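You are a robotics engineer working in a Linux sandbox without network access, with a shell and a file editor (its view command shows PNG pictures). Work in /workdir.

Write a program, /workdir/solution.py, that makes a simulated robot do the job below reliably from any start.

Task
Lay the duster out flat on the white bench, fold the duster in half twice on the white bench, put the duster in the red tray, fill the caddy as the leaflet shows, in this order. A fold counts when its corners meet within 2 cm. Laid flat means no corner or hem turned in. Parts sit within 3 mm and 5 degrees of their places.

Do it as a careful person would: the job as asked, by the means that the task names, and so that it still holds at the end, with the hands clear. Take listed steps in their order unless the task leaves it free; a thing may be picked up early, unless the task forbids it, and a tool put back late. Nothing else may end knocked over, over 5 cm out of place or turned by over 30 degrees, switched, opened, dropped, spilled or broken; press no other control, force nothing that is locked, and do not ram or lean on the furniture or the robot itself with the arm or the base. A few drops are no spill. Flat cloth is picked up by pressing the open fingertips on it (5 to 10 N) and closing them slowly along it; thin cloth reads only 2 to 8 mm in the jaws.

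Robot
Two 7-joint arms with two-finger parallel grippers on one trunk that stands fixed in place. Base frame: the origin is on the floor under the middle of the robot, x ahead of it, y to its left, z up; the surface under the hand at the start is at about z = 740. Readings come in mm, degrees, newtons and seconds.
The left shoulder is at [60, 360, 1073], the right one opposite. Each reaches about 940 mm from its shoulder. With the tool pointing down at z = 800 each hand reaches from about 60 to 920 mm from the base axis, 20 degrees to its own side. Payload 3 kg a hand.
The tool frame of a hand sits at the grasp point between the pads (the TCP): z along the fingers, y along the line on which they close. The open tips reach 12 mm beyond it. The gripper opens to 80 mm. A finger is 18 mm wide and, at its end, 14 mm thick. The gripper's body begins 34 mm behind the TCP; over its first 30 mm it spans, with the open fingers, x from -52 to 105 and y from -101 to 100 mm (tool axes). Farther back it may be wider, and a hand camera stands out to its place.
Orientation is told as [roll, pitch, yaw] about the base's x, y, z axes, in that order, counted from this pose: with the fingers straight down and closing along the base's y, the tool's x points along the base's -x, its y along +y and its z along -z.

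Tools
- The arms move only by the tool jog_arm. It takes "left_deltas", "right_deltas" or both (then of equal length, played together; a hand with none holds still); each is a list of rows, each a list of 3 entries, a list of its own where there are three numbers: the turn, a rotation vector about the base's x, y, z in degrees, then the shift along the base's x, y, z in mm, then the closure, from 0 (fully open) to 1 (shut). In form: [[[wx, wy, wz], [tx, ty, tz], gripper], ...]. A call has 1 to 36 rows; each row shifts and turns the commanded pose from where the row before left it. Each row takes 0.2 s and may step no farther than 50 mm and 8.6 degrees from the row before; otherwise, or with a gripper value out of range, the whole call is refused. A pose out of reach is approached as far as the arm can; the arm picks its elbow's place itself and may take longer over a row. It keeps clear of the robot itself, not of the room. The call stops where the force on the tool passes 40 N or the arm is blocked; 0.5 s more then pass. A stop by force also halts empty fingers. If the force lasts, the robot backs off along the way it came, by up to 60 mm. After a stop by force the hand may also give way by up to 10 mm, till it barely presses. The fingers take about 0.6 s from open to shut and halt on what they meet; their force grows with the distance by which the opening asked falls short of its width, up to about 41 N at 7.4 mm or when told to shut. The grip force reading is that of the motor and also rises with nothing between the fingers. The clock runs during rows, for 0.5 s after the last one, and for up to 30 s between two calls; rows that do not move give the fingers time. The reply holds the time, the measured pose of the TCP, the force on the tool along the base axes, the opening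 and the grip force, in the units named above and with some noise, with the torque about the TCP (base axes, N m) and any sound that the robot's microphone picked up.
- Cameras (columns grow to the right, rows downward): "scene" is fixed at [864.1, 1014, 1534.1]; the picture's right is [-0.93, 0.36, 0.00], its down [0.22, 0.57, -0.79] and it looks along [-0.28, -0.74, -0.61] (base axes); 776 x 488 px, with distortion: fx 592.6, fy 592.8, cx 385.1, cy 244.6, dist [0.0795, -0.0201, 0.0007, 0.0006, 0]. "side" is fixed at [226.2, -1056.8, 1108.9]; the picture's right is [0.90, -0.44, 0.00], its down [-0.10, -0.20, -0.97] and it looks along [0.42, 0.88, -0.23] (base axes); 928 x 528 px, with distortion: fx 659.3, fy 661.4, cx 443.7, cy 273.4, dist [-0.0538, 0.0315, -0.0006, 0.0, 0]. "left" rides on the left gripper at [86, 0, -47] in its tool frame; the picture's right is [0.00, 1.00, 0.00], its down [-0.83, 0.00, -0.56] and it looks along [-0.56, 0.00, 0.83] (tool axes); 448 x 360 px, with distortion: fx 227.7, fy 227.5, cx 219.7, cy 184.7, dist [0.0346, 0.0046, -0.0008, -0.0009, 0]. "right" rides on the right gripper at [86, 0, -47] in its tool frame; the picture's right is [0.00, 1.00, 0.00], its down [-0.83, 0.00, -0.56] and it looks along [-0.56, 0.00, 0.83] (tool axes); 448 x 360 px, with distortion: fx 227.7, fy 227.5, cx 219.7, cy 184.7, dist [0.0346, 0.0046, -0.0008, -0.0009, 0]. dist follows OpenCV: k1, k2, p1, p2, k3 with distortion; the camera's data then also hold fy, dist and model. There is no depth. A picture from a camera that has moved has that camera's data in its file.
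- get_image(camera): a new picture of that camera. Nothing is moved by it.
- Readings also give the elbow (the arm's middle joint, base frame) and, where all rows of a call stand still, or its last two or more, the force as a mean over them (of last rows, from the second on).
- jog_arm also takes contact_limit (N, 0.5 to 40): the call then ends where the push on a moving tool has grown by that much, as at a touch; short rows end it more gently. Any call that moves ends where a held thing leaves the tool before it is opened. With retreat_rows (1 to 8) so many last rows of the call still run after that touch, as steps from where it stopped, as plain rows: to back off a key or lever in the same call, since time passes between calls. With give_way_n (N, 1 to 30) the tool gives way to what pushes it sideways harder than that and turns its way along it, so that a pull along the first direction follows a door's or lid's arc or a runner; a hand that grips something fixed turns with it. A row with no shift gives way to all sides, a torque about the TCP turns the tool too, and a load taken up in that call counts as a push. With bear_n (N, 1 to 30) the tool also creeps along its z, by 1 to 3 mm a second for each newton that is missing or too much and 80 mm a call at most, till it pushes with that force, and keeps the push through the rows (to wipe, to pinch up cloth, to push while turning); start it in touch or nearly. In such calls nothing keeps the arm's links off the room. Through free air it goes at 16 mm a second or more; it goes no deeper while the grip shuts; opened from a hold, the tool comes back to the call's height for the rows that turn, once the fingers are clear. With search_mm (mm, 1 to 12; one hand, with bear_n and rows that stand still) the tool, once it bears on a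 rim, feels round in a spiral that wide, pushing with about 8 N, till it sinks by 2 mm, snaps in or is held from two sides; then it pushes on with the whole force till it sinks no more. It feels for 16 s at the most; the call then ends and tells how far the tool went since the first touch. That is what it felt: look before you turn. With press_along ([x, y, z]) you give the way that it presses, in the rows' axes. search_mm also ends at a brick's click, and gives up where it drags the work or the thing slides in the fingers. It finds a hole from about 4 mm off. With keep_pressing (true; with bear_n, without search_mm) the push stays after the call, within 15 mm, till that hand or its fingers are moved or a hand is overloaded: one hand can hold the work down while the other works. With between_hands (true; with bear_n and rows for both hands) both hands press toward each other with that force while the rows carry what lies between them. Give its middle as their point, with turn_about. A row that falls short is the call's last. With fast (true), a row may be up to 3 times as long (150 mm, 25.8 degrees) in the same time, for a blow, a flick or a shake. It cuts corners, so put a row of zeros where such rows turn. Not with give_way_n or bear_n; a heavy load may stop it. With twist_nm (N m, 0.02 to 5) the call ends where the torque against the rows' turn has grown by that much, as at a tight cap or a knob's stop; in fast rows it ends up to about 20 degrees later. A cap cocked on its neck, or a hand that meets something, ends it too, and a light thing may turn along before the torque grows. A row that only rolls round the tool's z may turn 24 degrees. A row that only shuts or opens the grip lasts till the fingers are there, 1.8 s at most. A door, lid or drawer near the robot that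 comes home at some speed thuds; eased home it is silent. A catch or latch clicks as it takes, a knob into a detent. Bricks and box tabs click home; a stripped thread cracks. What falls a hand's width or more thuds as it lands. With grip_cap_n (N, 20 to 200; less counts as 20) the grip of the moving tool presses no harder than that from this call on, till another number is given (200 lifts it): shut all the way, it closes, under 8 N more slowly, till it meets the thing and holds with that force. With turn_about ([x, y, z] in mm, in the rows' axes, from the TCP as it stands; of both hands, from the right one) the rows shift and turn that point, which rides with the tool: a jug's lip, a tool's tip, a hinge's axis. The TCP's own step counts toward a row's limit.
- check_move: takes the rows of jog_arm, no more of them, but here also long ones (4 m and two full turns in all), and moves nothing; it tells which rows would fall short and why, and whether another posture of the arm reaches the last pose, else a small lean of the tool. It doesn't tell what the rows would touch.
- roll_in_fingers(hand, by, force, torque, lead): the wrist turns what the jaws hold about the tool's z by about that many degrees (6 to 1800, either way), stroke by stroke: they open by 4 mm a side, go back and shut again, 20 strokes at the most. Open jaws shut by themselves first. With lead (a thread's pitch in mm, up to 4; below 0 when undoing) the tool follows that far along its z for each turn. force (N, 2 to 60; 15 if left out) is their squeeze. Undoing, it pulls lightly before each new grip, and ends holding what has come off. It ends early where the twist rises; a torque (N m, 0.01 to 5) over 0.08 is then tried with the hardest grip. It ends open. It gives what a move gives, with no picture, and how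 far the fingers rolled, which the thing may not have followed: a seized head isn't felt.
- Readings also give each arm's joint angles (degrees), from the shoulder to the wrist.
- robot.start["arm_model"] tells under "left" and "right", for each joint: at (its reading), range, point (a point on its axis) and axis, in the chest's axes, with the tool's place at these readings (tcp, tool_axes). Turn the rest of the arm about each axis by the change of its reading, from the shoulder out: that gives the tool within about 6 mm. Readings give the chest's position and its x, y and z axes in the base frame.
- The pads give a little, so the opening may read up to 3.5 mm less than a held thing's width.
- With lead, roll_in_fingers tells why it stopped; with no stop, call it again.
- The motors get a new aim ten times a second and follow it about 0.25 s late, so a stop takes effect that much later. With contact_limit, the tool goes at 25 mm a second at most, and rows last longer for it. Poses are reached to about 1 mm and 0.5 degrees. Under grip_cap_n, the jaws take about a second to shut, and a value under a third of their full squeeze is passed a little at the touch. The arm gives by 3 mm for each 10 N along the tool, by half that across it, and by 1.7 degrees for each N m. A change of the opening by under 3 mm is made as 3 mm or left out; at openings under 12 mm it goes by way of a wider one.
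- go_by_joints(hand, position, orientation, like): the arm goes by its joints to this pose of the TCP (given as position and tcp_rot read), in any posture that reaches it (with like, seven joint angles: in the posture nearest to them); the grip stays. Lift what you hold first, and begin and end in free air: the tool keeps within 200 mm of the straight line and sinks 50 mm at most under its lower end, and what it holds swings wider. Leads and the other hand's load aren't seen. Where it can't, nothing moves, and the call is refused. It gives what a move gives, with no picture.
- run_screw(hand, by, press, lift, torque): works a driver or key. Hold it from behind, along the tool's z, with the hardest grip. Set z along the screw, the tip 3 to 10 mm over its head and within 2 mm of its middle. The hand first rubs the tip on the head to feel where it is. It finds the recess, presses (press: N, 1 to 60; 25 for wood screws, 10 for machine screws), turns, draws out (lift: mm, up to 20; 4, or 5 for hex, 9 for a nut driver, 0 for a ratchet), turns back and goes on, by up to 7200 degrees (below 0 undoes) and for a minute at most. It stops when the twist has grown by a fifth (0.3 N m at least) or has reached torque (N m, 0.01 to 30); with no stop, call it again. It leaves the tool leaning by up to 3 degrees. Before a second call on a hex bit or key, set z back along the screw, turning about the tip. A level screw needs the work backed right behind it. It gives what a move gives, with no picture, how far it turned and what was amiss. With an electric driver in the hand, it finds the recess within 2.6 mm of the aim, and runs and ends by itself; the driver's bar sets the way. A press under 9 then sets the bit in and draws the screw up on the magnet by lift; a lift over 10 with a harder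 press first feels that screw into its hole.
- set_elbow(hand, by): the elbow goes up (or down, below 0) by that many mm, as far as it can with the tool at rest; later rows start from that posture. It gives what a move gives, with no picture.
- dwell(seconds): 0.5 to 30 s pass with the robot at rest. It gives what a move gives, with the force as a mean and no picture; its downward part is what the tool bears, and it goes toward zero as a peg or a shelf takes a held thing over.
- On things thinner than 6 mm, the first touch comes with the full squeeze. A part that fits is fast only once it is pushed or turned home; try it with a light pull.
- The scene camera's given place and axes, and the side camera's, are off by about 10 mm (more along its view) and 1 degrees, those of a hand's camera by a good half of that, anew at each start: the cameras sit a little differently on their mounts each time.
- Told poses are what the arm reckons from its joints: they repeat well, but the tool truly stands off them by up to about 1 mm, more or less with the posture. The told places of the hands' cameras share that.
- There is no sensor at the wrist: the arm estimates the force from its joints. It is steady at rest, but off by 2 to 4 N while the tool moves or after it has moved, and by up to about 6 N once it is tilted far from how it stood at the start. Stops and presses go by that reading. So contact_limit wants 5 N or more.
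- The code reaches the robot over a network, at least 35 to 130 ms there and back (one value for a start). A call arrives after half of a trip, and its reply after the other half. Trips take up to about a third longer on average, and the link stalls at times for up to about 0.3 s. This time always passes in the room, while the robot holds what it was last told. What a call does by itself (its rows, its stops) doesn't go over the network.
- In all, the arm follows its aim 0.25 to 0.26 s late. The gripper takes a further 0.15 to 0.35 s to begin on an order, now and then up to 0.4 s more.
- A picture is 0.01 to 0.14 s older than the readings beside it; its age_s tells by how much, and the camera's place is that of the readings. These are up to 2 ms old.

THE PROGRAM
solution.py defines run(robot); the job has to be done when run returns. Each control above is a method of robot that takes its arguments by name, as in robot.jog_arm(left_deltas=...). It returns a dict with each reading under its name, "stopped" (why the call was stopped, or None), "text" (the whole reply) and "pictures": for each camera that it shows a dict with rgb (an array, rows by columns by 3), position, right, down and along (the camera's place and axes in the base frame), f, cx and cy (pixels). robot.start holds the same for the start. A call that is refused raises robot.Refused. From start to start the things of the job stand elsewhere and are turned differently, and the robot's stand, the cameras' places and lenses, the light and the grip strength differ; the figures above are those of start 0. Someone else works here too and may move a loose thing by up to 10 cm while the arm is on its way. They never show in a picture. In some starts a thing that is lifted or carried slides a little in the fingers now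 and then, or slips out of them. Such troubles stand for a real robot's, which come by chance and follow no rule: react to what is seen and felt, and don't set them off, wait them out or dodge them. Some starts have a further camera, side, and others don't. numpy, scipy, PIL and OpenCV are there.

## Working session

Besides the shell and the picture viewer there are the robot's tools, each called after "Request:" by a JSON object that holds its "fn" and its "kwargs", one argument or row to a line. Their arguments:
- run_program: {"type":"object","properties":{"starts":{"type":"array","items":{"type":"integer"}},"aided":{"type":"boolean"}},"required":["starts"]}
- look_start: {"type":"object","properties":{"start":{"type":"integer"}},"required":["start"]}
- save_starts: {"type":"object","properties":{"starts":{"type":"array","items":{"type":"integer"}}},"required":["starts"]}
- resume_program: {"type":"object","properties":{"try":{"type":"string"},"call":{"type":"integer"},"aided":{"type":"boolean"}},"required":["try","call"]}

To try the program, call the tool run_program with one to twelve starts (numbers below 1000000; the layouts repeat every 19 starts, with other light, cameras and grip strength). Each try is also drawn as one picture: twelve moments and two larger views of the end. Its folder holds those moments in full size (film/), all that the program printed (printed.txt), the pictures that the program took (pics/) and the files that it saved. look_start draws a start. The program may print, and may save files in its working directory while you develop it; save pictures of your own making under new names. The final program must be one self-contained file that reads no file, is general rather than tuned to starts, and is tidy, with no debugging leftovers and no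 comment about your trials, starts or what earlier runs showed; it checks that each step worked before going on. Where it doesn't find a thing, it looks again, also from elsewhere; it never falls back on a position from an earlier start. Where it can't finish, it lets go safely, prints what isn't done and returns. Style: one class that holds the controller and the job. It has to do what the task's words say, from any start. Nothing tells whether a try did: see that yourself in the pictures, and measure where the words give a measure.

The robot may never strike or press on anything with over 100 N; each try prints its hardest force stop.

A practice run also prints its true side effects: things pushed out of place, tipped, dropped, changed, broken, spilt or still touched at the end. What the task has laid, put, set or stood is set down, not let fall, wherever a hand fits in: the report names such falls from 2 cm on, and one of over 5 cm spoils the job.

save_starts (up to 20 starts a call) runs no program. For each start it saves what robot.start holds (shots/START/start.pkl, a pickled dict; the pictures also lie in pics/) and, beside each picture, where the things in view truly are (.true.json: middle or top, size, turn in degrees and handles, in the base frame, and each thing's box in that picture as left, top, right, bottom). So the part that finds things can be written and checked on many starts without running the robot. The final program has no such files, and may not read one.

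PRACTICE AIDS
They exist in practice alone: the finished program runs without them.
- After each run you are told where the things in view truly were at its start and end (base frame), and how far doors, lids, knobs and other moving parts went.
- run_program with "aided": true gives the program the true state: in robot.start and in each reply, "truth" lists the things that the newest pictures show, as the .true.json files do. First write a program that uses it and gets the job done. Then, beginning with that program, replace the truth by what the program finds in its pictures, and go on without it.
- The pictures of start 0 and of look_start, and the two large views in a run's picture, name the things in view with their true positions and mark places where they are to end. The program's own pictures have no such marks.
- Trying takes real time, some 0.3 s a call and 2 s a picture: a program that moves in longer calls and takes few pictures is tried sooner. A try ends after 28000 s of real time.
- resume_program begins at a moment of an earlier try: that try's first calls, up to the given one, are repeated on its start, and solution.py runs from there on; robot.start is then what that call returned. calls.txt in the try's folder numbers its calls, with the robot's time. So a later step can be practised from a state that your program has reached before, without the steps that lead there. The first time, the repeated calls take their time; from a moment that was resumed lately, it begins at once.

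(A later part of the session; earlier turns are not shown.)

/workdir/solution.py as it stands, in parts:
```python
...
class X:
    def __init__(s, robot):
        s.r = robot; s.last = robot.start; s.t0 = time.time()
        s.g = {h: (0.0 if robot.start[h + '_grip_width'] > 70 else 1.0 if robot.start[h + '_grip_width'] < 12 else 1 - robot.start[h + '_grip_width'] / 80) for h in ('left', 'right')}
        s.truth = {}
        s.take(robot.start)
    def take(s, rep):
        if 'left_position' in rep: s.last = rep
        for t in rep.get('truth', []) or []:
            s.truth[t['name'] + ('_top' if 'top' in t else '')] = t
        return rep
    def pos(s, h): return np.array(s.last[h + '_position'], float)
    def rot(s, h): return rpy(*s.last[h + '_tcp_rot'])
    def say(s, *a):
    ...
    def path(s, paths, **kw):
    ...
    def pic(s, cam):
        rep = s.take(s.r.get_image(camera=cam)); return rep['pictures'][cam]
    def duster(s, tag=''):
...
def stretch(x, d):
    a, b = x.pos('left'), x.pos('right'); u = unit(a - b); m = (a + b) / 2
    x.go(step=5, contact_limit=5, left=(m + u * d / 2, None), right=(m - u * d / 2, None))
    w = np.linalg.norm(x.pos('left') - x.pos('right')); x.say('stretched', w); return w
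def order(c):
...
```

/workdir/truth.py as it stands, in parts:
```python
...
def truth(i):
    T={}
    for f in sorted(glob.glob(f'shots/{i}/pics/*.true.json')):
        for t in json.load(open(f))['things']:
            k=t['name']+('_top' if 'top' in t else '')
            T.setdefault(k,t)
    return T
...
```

```bash
cd /workdir; cat > core.py <<'E'
import math

import cv2
import numpy as np
from scipy.optimize import least_squares
from scipy.spatial.transform import Rotation

HANDS = ('left', 'right')
UP = np.array([0.0, 0.0, 1.0])
AHEAD = np.array([1.0, 0.0, 0.0])
ACROSS = np.array([0.0, 1.0, 0.0])
FINGERS_DOWN = np.diag([-1.0, 1.0, -1.0])
SHOULDER = {'left': np.array([60.0, 360.0, 1073.0]), 'right': np.array([60.0, -360.0, 1073.0])}
MID_YAW = {'left': -45.0, 'right': 45.0}
BENCH = 740.0
TOUCH = BENCH + 14.0
SIDE = 330.0


def unit(v):
    v = np.asarray(v, float)
    return v / (np.linalg.norm(v) + 1e-12)


def at(p, z):
    return np.array([p[0], p[1], z], float)


def gap(a, b):
    return math.hypot(a[0] - b[0], a[1] - b[1])


def heading(v):
    return math.degrees(math.atan2(v[1], v[0]))


def ray(degrees):
    return np.array([math.cos(math.radians(degrees)), math.sin(math.radians(degrees)), 0.0])


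def wrap(degrees, period=360.0):
    return (degrees + period / 2) % period - period / 2


def spin(vector):
    return Rotation.from_rotvec(np.asarray(vector, float), degrees=True).as_matrix()


def facing(out, lean=0.0):
    """Fingers down, the camera on the side `out`, the hand leaning that way by `lean`."""
    out = unit(at(out, 0))
    return spin(lean * np.cross(UP, out)) @ spin((heading(out) - 180) * UP) @ FINGERS_DOWN


class Job:
    def __init__(self, robot):
        self.robot = robot
        self.now = robot.start
        self.closure = {h: 0.0 if self.width(h) > 70 else 1 - self.width(h) / 80 for h in HANDS}
        self.mount = {h: np.zeros(6) for h in HANDS}

    # ---------------------------------------------------------------- motion

    def note(self, *words):
        pass

    def place(self, hand):
        return np.array(self.now[hand + '_position'], float)

    def turn(self, hand):
        return Rotation.from_euler('xyz', self.now[hand + '_tcp_rot'], degrees=True).as_matrix() @ FINGERS_DOWN

    def width(self, hand):
        return float(self.now[hand + '_grip_width'])

    @staticmethod
    def split(hand, place, turn):
        """Tilt and yaw of a pose, the yaw counted so that the wrist never winds past its ends."""
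        axis = np.cross(-UP, turn[:, 2])
        tilt = unit(axis) * math.degrees(math.atan2(np.linalg.norm(axis), -turn[2, 2]))
        middle = heading(place - SHOULDER[hand]) + MID_YAW[hand]
        return tilt, middle + wrap(heading(-(spin(-tilt) @ turn)[:, 0]) - middle)

    def rows(self, ways, step):
        """Rows along straight legs through (place, turn, closure) marks; None keeps a value."""
        last = {h: (self.place(h), self.turn(h), self.closure[h]) for h in ways}
        rows = {h: [] for h in ways}
        for marks in zip(*ways.values()):
            legs, count = {}, 1
            for hand, mark in zip(ways, marks):
                start = last[hand]
                end = tuple(s if m is None else m for m, s in zip(tuple(mark) + (None, None), start))
                (tilt0, yaw0), (tilt1, yaw1) = self.split(hand, *start[:2]), self.split(hand, *end[:2])
                legs[hand] = (start, end, tilt0, yaw0, tilt1, yaw1)
                swing = math.hypot(np.linalg.norm(tilt1 - tilt0) + 0.3 * abs(yaw1 - yaw0), yaw1 - yaw0)
                count = max(count, math.ceil(np.linalg.norm(end[0] - start[0]) / step), math.ceil(swing / 8.3))
            for hand, (start, end, tilt0, yaw0, tilt1, yaw1) in legs.items():
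                before = start[1]
                for share in np.arange(1, count + 1) / count:
                    turn = spin(tilt0 + (tilt1 - tilt0) * share) @ spin((yaw0 + (yaw1 - yaw0) * share) * UP) @ FINGERS_DOWN
                    rows[hand].append([Rotation.from_matrix(turn @ before.T).as_rotvec(degrees=True).tolist(),
                                       ((end[0] - start[0]) / count).tolist(),
                                       float(start[2] + (end[2] - start[2]) * share)])
                    before = turn
                last[hand] = end
        return rows, last

    def jog(self, rows, **options):
        for first in range(0, len(next(iter(rows.values()))), 36):
            part = {h: r[first:first + 36] for h, r in rows.items()}
            self.now = self.robot.jog_arm(**{h + '_deltas': r for h, r in part.items()}, **options)
            for hand, r in part.items():
                self.closure[hand] = r[-1][2]
            if self.now['stopped']:
                self.note('STOP', self.now['stopped'][:100])
                return False
        return True

    def move(self, ways, step=45.0, rest=0, **options):
        """Moves the hands together through their marks; tells whether they all arrived."""
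        ways = {h: w if isinstance(w, list) else [w] for h, w in ways.items()}
        rows, goal = self.rows(ways, step)
        for hand in rows:
            rows[hand] += [[[0, 0, 0], [0, 0, 0], float(goal[hand][2])]] * rest
        if not self.jog(rows, **options):
            return False
        arrived = all(np.linalg.norm(self.place(h) - goal[h][0]) < 6 and
                      Rotation.from_matrix(self.turn(h) @ goal[h][1].T).magnitude() < 0.06 for h in rows)
        if not arrived:
            self.note('SHORT', {h: (self.place(h).round().tolist(), goal[h][0].round().tolist()) for h in rows},
                      [t[t.find('row'):][:150] for t in self.now['text'].split('\n') if 'out of reach' in t])
        return arrived

    def shift(self, steps, **options):
        return self.move({h: (self.place(h) + s,) for h, s in steps.items()}, **options)

    def jaws(self, widths, count=1, **options):
        return self.jog({h: [[[0, 0, 0], [0, 0, 0], 1 - w / 80]] * count for h, w in widths.items()}, **options)

    # ---------------------------------------------------------------- cameras

    def picture(self, camera):
        shot = self.robot.get_image(camera=camera)['pictures'][camera]
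        return {'camera': camera, 'rgb': np.asarray(shot['rgb']), 'place': np.array(shot['position'], float),
                'axes': np.column_stack([shot['right'], shot['down'], shot['along']]),
                'focal': np.array([shot['f'], shot.get('fy', shot['f'])]), 'centre': np.array([shot['cx'], shot['cy']]),
                'dist': np.array(shot.get('dist', np.zeros(5)), float)}

    def lens(self, view, mount=None):
        """The camera's place and axes, corrected by what is known of its mount."""
        mount = self.mount.get(view['camera'], np.zeros(6)) if mount is None else mount
        return view['place'] + view['axes'] @ mount[:3], view['axes'] @ spin(mount[3:])

    def project(self, view, points, mount=None):
        place, axes = self.lens(view, mount)
        local = (np.asarray(points, float) - place) @ axes
        depth = np.maximum(local[..., 2], 1e-3)
        x, y = np.clip(local[..., 0] / depth, -3, 3), np.clip(local[..., 1] / depth, -3, 3)
        k1, k2, p1, p2, k3 = view['dist']
        r2 = np.minimum(x * x + y * y, 2.5)
        radial = 1 + r2 * (k1 + r2 * (k2 + r2 * k3))
        return np.stack([x * radial + 2 * p1 * x * y + p2 * (r2 + 2 * x * x),
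                         y * radial + p1 * (r2 + 2 * y * y) + 2 * p2 * x * y], -1) * view['focal'] + view['centre']

    @staticmethod
    def sights(view, pixels):
        """Lines of sight through pixels, in the camera's own axes."""
        (fx, fy), (cx, cy) = view['focal'], view['centre']
        flat = cv2.undistortPoints(np.asarray(pixels, float).reshape(-1, 1, 2), np.array([[fx, 0, cx], [0, fy, cy], [0, 0, 1]]), view['dist'])
        return np.column_stack([flat[:, 0], np.ones(len(flat))])

    def on_level(self, view, pixels, z, mount=None):
        place, axes = self.lens(view, mount)
        lines = self.sights(view, pixels) @ axes.T
        return place + lines * ((z - place[2]) / np.minimum(lines[:, 2], -1e-3))[:, None]

    @staticmethod
    def aim(target, out, distance, slant=0.0):
        """The hand pose whose camera sees `target` clear of the fingers, from `slant` degrees toward `out`."""
        turn = facing(out, slant - 24)
        toward = spin(slant * np.cross(UP, unit(at(out, 0)))) @ UP
        return target + toward * distance - turn @ np.array([86.0, 0.0, -47.0]), turn

    @staticmethod
    def yellow(view):
        rgb = cv2.GaussianBlur(view['rgb'].astype(np.float32), (0, 0), 0.8)
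        red, green, blue = rgb[..., 0], rgb[..., 1], rgb[..., 2]
        chroma = np.minimum(red, green) - blue
        sure = (chroma > 0.17 * (red + green + blue) + 6) & (green > 0.68 * red) & (green < 1.15 * red)
        sure = cv2.erode(sure.astype(np.uint8), np.ones((3, 3), np.uint8)).astype(np.float32)
        weight = cv2.blur(sure, (9, 9))
        level = cv2.blur(chroma * sure, (9, 9)) / np.maximum(weight, 1e-4)
        return np.where(weight > 0.02, np.maximum(np.clip(chroma / np.maximum(level, 1), 0, 1), sure), 0).astype(np.float32)

    def duster_outline(self, view, near):
        """The outline, on the bench, of the yellow patch that is largest around `near`."""
        fine = cv2.resize(self.yellow(view), None, fx=3, fy=3, interpolation=cv2.INTER_CUBIC)
        best = None
        for contour in cv2.findContours((fine > 0.5).astype(np.uint8), cv2.RETR_EXTERNAL, cv2.CHAIN_APPROX_NONE)[0]:
            if len(contour) < 200:
                continue
            pixels = (contour[:, 0] - 1.0) / 3
            points = self.on_level(view, pixels, BENCH + 2)[:, :2]
            size = cv2.contourArea(points.astype(np.float32))
            if size > 9000 and gap(points.mean(0), near) < 420 and (best is None or size > best[0]):
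                best = size, points
        return None if best is None else self.resample(best[1])

    @staticmethod
    def resample(points):
        """A closed line, smoothed, counter-clockwise, with a point every 2 mm."""
        if cv2.contourArea(points.astype(np.float32), True) < 0:
            points = points[::-1]
        points = np.mean([np.roll(points, k, 0) for k in range(-3, 4)], 0)
        closed = np.vstack([points, points[:1]])
        run = np.r_[0, np.cumsum(np.linalg.norm(np.diff(closed, axis=0), axis=1))]
        marks = np.arange(0, run[-1], 2.0)
        return np.column_stack([np.interp(marks, run, closed[:, 0]), np.interp(marks, run, closed[:, 1]), np.zeros(len(marks))])

    # ---------------------------------------------------------------- the duster's shape

    @staticmethod
    def straight(outline, index, way, limit=170.0, slack=5.0):
        """How far the outline runs straight from a point, and in which direction."""
        points = outline[(index + way * np.arange(3, int(limit / 2) + 1)) % len(outline)]
        count = 12
        while count < len(points):
            along = unit(points[count] - points[0])
            if np.abs(np.cross(points[:count] - points[0], along)[:, 2]).max() > slack:
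                break
            count += 1
        count = max(12, count - 3)
        along = np.linalg.svd(points[:count] - points[:count].mean(0), full_matrices=False)[2][0]
        along = along * np.sign(along @ (points[count - 1] - points[0]))
        return 2.0 * (count + 2), along, points[:count].mean(0)

    def corners(self, outline):
        """The outline's pointed places, each with its two edges."""
        back, on = np.roll(outline, 12, 0) - outline, np.roll(outline, -12, 0) - outline
        opening = np.degrees(np.arctan2(np.cross(on, back)[:, 2], (on * back).sum(1))) % 360
        found = []
        for index in np.flatnonzero(opening < 135):
            if opening[index] > opening[(index + np.arange(-10, 11)) % len(outline)].min():
                continue
            (run0, edge0, mean0), (run1, edge1, mean1) = (self.straight(outline, index, way, 110) for way in (-1, 1))
            angle = (heading(edge0) - heading(edge1)) % 360
            tip = outline[index]
            if 30 < angle < 140:
                cross = mean0 + edge0 * np.cross(mean1 - mean0, edge1)[2] / np.cross(edge0, edge1)[2]
                tip = cross if gap(cross, tip) < 9 else tip
            found.append({'index': index, 'tip': tip, 'back': edge0, 'on': edge1, 'angle': angle, 'run': min(run0, run1)})
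        return found

    def bare_hem(self, outline):
        """Two square corners a hem's length apart, in counter-clockwise order, or None."""
        best, least = None, 60.0
        corners = [c for c in self.corners(outline) if 68 < c['angle'] < 112]
        for a in corners:
            for b in corners:
                length = gap(a['tip'], b['tip'])
                if not SIDE - 50 < length < SIDE + 18:
                    continue
                course = heading(b['tip'] - a['tip'])
                skew = abs(wrap(heading(a['on']) - course)), abs(wrap(heading(-b['back']) - course))
                cost = (abs(length - SIDE) / 2 + sum(skew) / 2 + abs(a['angle'] - 90) / 2 + abs(b['angle'] - 90) / 2 +
                        max(0, 70 - a['run']) / 4 + max(0, 70 - b['run']) / 4 + 12 * abs(ray(course)[0]) ** 3)
                if max(skew) < 28 and cost < least:
                    best, least = (a['tip'], b['tip']), cost
        return best

    def sheet(self, outline, length, breadth):
        """The four corners of an outline that is a clean rectangle of this size, else None."""
        box = cv2.boxPoints(cv2.minAreaRect(outline[:, :2].astype(np.float32)))
        box = np.column_stack([box, np.zeros(4)])
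        if np.cross(box[1] - box[0], box[2] - box[1])[2] < 0:
            box = box[::-1]
        for _ in range(2):
            lines = []
            for a, b in zip(box, np.roll(box, -1, 0)):
                along = unit(b - a)
                run, off = (outline - a) @ along, np.cross(along, outline - a)[:, 2]
                points = outline[(run > 12) & (run < gap(a, b) - 12) & (np.abs(off) < 25)]
                if len(points) < 20:
                    return None
                lines.append((points.mean(0), np.linalg.svd(points - points.mean(0), full_matrices=False)[2][0]))
            box = np.array([m + e * np.cross(n - m, f)[2] / np.cross(e, f)[2] for (m, e), (n, f) in zip(lines[-1:] + lines[:-1], lines)])
        if (gap(box[0], box[1]) < gap(box[1], box[2])) != (length < breadth):
            box = np.roll(box, 1, 0)
        sides = np.linalg.norm(box - np.roll(box, -1, 0), axis=1)
        stray = max(abs(cv2.pointPolygonTest(box[:, :2].astype(np.float32), (float(x), float(y)), True)) for x, y, _ in outline)
        blunt = max(np.linalg.norm(outline - corner, axis=1).min() for corner in box)
        self.note('sheet', box[:, :2].round().tolist(), sides.round(), 'stray %.1f blunt %.1f' % (stray, blunt))
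        if np.abs(sides - [length, breadth] * 2).max() > 12 or stray > 8 or blunt > 11:
            return None
        return box

    # ---------------------------------------------------------------- handling cloth

    def park(self, hand):
        self.move({hand: [(at(self.place(hand), max(self.place(hand)[2], 960)),), self.rest_pose(hand) + (0.0,)]})

    @staticmethod
    def rest_pose(hand):
        if hand == 'left':
            return np.array([420.0, 200.0, 1060.0]), facing(ACROSS)
        return np.array([430.0, -480.0, 1060.0]), facing(-ACROSS)

    def see_duster(self, near, distance=470.0):
        self.move({'left': [(at(self.place('left'), max(self.place('left')[2], 930)), None, 0.0), self.rest_pose('left')],
                   'right': [(at(self.place('right'), max(self.place('right')[2], 930)), None, 0.0),
                             self.aim(at(near, BENCH), -AHEAD, distance)]}, rest=1)
        return self.duster_outline(self.picture('right'), near)

    def out_for(self, hand, place, closing):
        """The side for the camera, across the closing line, that leaves the wrist the most play."""
        out = np.cross(UP, unit(closing))
        middle = heading(place - SHOULDER[hand]) + MID_YAW[hand] + 180
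        return out if out @ ray(middle) > 0 else -out

    def pinch(self, spots, opening=50.0):
        """Gathers cloth at each hand's (place, turn, drift); the tool drifts that far while it shuts."""
        ajar = 1 - opening / 80
        ways = {}
        for hand, (place, turn, _) in spots.items():
            aside = at(turn[:, 0], 0) * 30 * (len(spots) - 1)
            ways[hand] = [(at(place + aside, 900), turn, ajar), (at(place, 810),), (at(place, TOUCH + 7),)]
        self.move(ways)
        self.jaws({h: opening for h in spots}, 5, bear_n=7)
        rows = {h: [[[0, 0, 0], (drift / 5 - 0.02 * UP).tolist(), ajar + (1 - ajar) * k / 5] for k in range(1, 6)] +
                   [[[0, 0, 0], [0, 0, 0], 1.0]] * 2 for h, (_, _, drift) in spots.items()}
        self.jog(rows, bear_n=7)
        self.shift({h: 25 * UP for h in spots})
        self.note('pinched', {h: self.width(h) for h in spots})
        return [h for h in spots if self.width(h) > 0.8]

    def hem_spot(self, hand, point, inward, out=None, lean=0.0):
        out = self.out_for(hand, point, inward) if out is None else out
        return point + inward * self.inset, facing(out, lean), inward * 25

    @staticmethod
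    def spread_hands(middle, course, span, lean=0.0):
        """Poses of both hands on a level line that runs from the right hand to the left."""
        out = ray(course)
        return {'left': (middle + out * span / 2, facing(out, lean)), 'right': (middle - out * span / 2, facing(-out, lean))}

    def carry(self, stations, step=30.0, **options):
        return self.move({h: [s[h] for s in stations] for h in HANDS}, step, **options)

    def swing(self, middle, course, span, lean=0.0):
        """Carries cloth held by both hands to another line without straining it."""
        left, right = self.place('left'), self.place('right')
        start, turned = (left + right) / 2, 90 + wrap(heading(left - right) - 90)
        shares = np.linspace(0, 1, 2 + int(abs(course - turned) / 12))[1:]
        return self.carry([self.spread_hands(start + (middle - start) * s, turned + (course - turned) * s,
                                             gap(left, right) + (span - gap(left, right)) * s, lean) for s in shares], 40)

    def lay(self, end, way, course, span, depth, lean=0.0, low=TOUCH + 7):
        """Draws hanging cloth over the bench along `way`, until the hands come down at `end`."""
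        high = BENCH + depth + 45
        self.swing(at(end - way * (depth + 35), high), course, span, lean)
        marks = [(depth - 45, high - 50), (0.3 * depth, BENCH + 0.3 * depth), (10, low + 22), (-4, low + 16), (0, low)]
        return self.carry([self.spread_hands(at(end - way * back, z), course, span, lean) for back, z in marks], 28)

    def let_go(self, hands, way):
        """Opens toward `way`, so that the gathered cloth is smoothed out again."""
        rows = {h: [[[0, 0, 0], (way * 5).tolist(), 1 - k / 8] for k in range(1, 6)] + [[[0, 0, 0], [0, 0, 0], 3 / 8]] * 2 for h in hands}
        self.jog(rows)
        self.shift({h: 70 * UP for h in hands})

    def open_out(self, outline):
        """Lifts the duster by one spot, then by that spot and a hem, and lays it out more widely."""
        middle = outline.mean(0)
        corners = [c for c in self.corners(outline) if 65 < c['angle'] < 115 and c['run'] > 40 and
                   gap(c['tip'], SHOULDER['right']) < 760 and c['tip'][1] < self.zone[1] + 190]
        if corners:
            corner = min(corners, key=lambda c: abs(c['angle'] - 90) - c['run'] / 4)
            inward = unit(corner['back'] + corner['on'])
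            point = corner['tip'] + inward * 6
        else:
            point = outline[np.argmin(np.linalg.norm(outline - (middle + [-50, -130, 0]), axis=1))]
            inward = unit(middle - point)
            point = point + inward * 10
        self.note('open_out', point.round(), bool(corners))
        if not self.pinch({'right': self.hem_spot('right', point, inward)}):
            return
        x = self.zone[0] - 30
        top = np.array([x, self.zone[1] + 70, 1235.0])
        self.move({'right': [(at([self.place('right')[0], min(self.place('right')[1], self.zone[1])], 830),), (top, facing(-ACROSS))],
                   'left': [(self.place('left'),), (np.array([x - 60, 190, 1010.0]), facing(ACROSS + 0.3 * -AHEAD, 24))]}, rest=2)
        depth = self.hang(self.picture('left'), self.place('right'))
        self.note('hang', depth)
        if depth is None:
            return
        tip = np.array([x, self.zone[1] + 85, 0])
        height = min(0.45 * depth, depth - 190)
        end = tip - ACROSS * (depth - height + 55)
        self.move({'right': [(at(tip + ACROSS * 35, BENCH + depth + 35),), (at(tip - ACROSS * 50, BENCH + depth - 20),), (at(end, BENCH + max(height, 60)),)],
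                   'left': [(self.place('left'),)] * 2 + [self.aim(at(tip - ACROSS * 80, BENCH), ACROSS, 300, 15)]}, 32, rest=1)
        outline = self.duster_outline(self.picture('left'), tip)
        if outline is None:
            return
        index = int(np.argmax(np.linalg.norm(outline - at(end, 0), axis=1) * (outline[:, 1] > end[1])))
        runs = {way: self.straight(outline, index, way, 160, 6.0) for way in (-1, 1)}
        way = max(runs, key=lambda w: runs[w][0])
        run = float(np.clip(runs[way][0] - 12, 70, 135))
        point, inward = outline[(index + way * int(run / 2)) % len(outline)], np.cross(UP, runs[way][1] * way)
        self.note('tongue', outline[index].round(), [r[0] for r in runs.values()], point.round())
        self.pinch({'left': self.hem_spot('left', point, inward)})
        held = [h for h in HANDS if self.width(h) > 0.8]
        if len(held) < 2:
            self.move({'left': (at(self.place('left'), 950), None, 0.0), 'right': (at(end - ACROSS * 30, 790),)})
            self.jaws({'right': 60})
            return
        span = max(170.0, gap(self.place('left'), self.place('right')))
        self.swing(at(self.zone, 1110), 90, span, 8)
        span = self.stretch(420)
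        self.lay(at(self.zone, 0) - AHEAD * 135, -AHEAD, 90, span - 8, 290, 8, TOUCH + 14)
        self.let_go(HANDS, -AHEAD)

    def hang(self, view, holder):
        """How far the duster hangs below the hand that holds it."""
        count, labels = cv2.connectedComponents((self.yellow(view) > 0.5).astype(np.uint8))
        column = self.project(view, holder - np.outer(np.arange(30, 220, 5), UP)).round().astype(int)
        column = column[(column >= 0).all(1) & (column < labels.shape[::-1]).all(1)]
        votes = np.bincount(labels[column[:, 1], column[:, 0]], minlength=count + 1)[1:]
        if votes.max() < 4:
            return None
        pixels = np.argwhere(labels == 1 + votes.argmax())[:, ::-1]
        place, axes = self.lens(view)
        lines, toward = self.sights(view, pixels) @ axes.T, unit(at(holder - place, 0))
        heights = place[2] + lines[:, 2] * gap(holder, place) / np.maximum(lines @ toward, 1e-3)
        return float(np.clip(holder[2] - heights.min(), 240, 450))

    def stretch(self, most):
        left, right = self.place('left'), self.place('right')
        reach = unit(left - right) * max(0.0, most - gap(left, right)) / 2
        self.shift({'left': reach, 'right': -reach}, step=5, contact_limit=5)
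        self.note('stretched', round(gap(self.place('left'), self.place('right'))))
        return gap(self.place('left'), self.place('right'))

    def lay_again(self, a, b):
        """Lifts the duster by the ends of a hem and lays it so that this hem keeps its side up."""
        inward = np.cross(UP, unit(b - a))
        left, right = (a, b) if (a - b) @ ray(100) > 0 else (b, a)
        out = unit(left - right)
        spots = {'left': self.hem_spot('left', left - out * 15, inward, out, 8), 'right': self.hem_spot('right', right + out * 15, inward, -out, 8)}
        self.note('lay_again', left.round(), right.round())
        held = self.pinch(spots)
        if len(held) < 2:
            self.shift({h: -18 * UP for h in HANDS})
            self.let_go(HANDS, -inward)
            return
        way = -AHEAD * np.sign(inward @ np.cross(out, UP))
        self.shift({h: 150 * UP + inward * 60 for h in HANDS})
        self.swing(at(self.zone, 1110), 90, min(gap(left, right), SIDE) - 32, 8)
        self.lay(at(self.zone, 0) + way * (SIDE / 2 - self.inset - 25), way, 90, SIDE - 32, SIDE - 30, 8)
        self.let_go(HANDS, way)
E
cat > dev.py <<'E'


import time, pickle, json, traceback
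class Spy:
    def __init__(s, robot): s.r = robot; s.start = robot.start; s.Refused = robot.Refused; s.truth = {}; s.n = 0; s.take(robot.start)
    def take(s, rep):
        for t in rep.get('truth', []) or []: s.truth[t['name'] + ('_top' if 'top' in t else '')] = t
        return rep
    def __getattr__(s, k):
        def f(**kw):
            s.n += 1
            return s.take(getattr(s.r, k)(**kw))
        return f
class Dev(Job):
    def __init__(self, robot):
        self.t0 = time.time(); self.shots = []
        super().__init__(Spy(robot)); self.T = self.robot.truth
    def note(self, *a):
        with open('log.txt', 'a') as f: print('[%3d %5.1f|%4.0f]' % (self.robot.n, self.now['time'], time.time() - self.t0), *a, file=f)
    def picture(self, cam):
        v = super().picture(cam); v['truth'] = json.loads(json.dumps(self.T)); v['n'] = self.robot.n
        if cam in HANDS: v['tcp'] = self.place(cam); v['turn'] = self.turn(cam); v['width'] = self.width(cam)
        with open('views.pkl', 'ab') as f: pickle.dump(v, f)
        return v
    def duster(self, tag=''):
        d = self.T.get('duster')
        if d: self.note('TRUE', tag, np.array(d['own_corners'], int).tolist(), 'top', d['top_z'], 'open', d['lies_open']); return np.array(d['own_corners'])
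E
cat > mk.sh <<'E'
#!/bin/sh
cat core.py dev.py "$1" > solution.py; python3 -m py_compile solution.py
E
cat > e8.py <<'E'

def run(robot):
    j = Dev(robot); T = j.T
    B = np.array(T['white bench_top']['top']); tray = np.array(T['red tray']['centre'])
    ys = [v['centre'][1] - 20 for k, v in T.items() if any(s in k for s in ('bottle', 'tube', 'can', 'loupe', 'block', 'pot', 'brush'))]
    if B[0] < 660: ys.append(B[1])
    j.zone = np.array([max(B[0] - 340 + 182, 500), np.clip(min(ys) - 275, B[1] - 260, -220), 0])
    rng = np.random.default_rng(int(j.place('left').sum() * 10))
    j.inset = 30
    g = tray + [-119, 0, 0]; R = facing(-ACROSS)
    j.move({'right': [(at(g, 830), R, 0.5)], 'left': [j.rest_pose('left')]})
    j.move({'right': (at(g, 761),)}, 25); j.jaws({'right': 0})
    j.move({'right': [(at(g + [40, -90, 0], 762),), (at([min(B[0] + 90, 830), g[1] - 90], 762),)]}, 30)
    j.jaws({'right': 40}); j.shift({'right': np.array([-20, 0, 150])})
    near = np.array(T['duster']['centre']); flats = 0
    while time.time() - j.t0 < 1150:
        o = j.see_duster(near); j.duster('look'); near = j.zone
        if o is None: j.note('lost'); return
        j.inset = float(rng.choice([10, 30])); j.note('inset', j.inset)
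        box = j.sheet(o, SIDE, SIDE)
        if box is not None:
            j.note('FLAT'); flats += 1
            if flats > 1: return
        pair = j.bare_hem(o)
        if pair: j.lay_again(*pair)
        else: j.open_out(o)
E
./mk.sh e8.py; cat > /tmp/t.py <<'E'
import sys,json,cv2,numpy as np,time
sys.path.insert(0,'/workdir')
from core import *
class Rb: start={'left_grip_width':80,'right_grip_width':80}
j=Job(Rb()); j.note=print
for f in ['runs/008_start5/pics/046_right','runs/008_start5/pics/064_right','runs/009_start5/pics/080_right']:
    s=json.load(open(f+'.json')); s['rgb']=cv2.imread(f+'.png')[:,:,::-1]
    class R2:
        def get_image(self,camera): return {'pictures':{camera:s}}
    j.robot=R2(); v=j.picture('right'); t=time.time()
    o=j.duster_outline(v,[580,-220]); print(len(o),j.sheet(o,330,330) is not None, j.bare_hem(o), [(c['tip'].round()[:2].tolist(),round(c['angle']),c['run']) for c in j.corners(o)],time.time()-t)
p,R=j.aim(np.array([500,-200,740.]),-AHEAD,470); print(p,R@[-.56,0,.83])
E
python3 /tmp/t.py
```

```text
sheet [[413.0, -53.0], [414.0, -393.0], [750.0, -377.0], [754.0, -46.0]] [340. 337. 331. 341.] stray 10.6 blunt 5.1
681 False (array([415.75616499, -51.5810395 ,   0.        ]), array([ 419.30267784, -393.35347778,    0.        ])) [([419.0, -393.0], 91, 104.0), ([754.0, -380.0], 88, 104.0), ([768.0, -44.0], 66, 44.0), ([416.0, -52.0], 92, 104.0)] 0.05378365516662598
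sheet [[481.0, -46.0], [479.0, -399.0], [653.0, -389.0], [650.0, -54.0]] [353. 174. 335. 169.] stray 6.0 blunt 8.6
514 False (array([ 658.20058153, -388.86522539,    0.        ]), array([653.64078882, -50.094832  ,   0.        ])) [([658.0, -389.0], 89, 104.0), ([654.0, -50.0], 86, 68.0), ([485.0, -47.0], 91, 104.0), ([484.0, -399.0], 89, 104.0)] 0.0364384651184082
sheet [[509.0, -71.0], [401.0, -212.0], [549.0, -329.0], [650.0, -164.0]] [177. 188. 194. 169.] stray 6.7 blunt 6.0
361 False None [([547.0, -327.0], 86, 104.0), ([646.0, -167.0], 92, 36.0), ([501.0, -74.0], 94, 66.0), ([401.0, -211.0], 90, 104.0)] 0.028032779693603516
[ 559.44828713 -200.         1132.08401219] [ 1.73994043e-01  1.37160442e-16 -9.86015250e-01]
```

```bash
cd /workdir; sed -i 's/^SIDE = 330.0/SIDE = 333.0/' core.py; ./mk.sh e8.py
```

```text
(no output)
```

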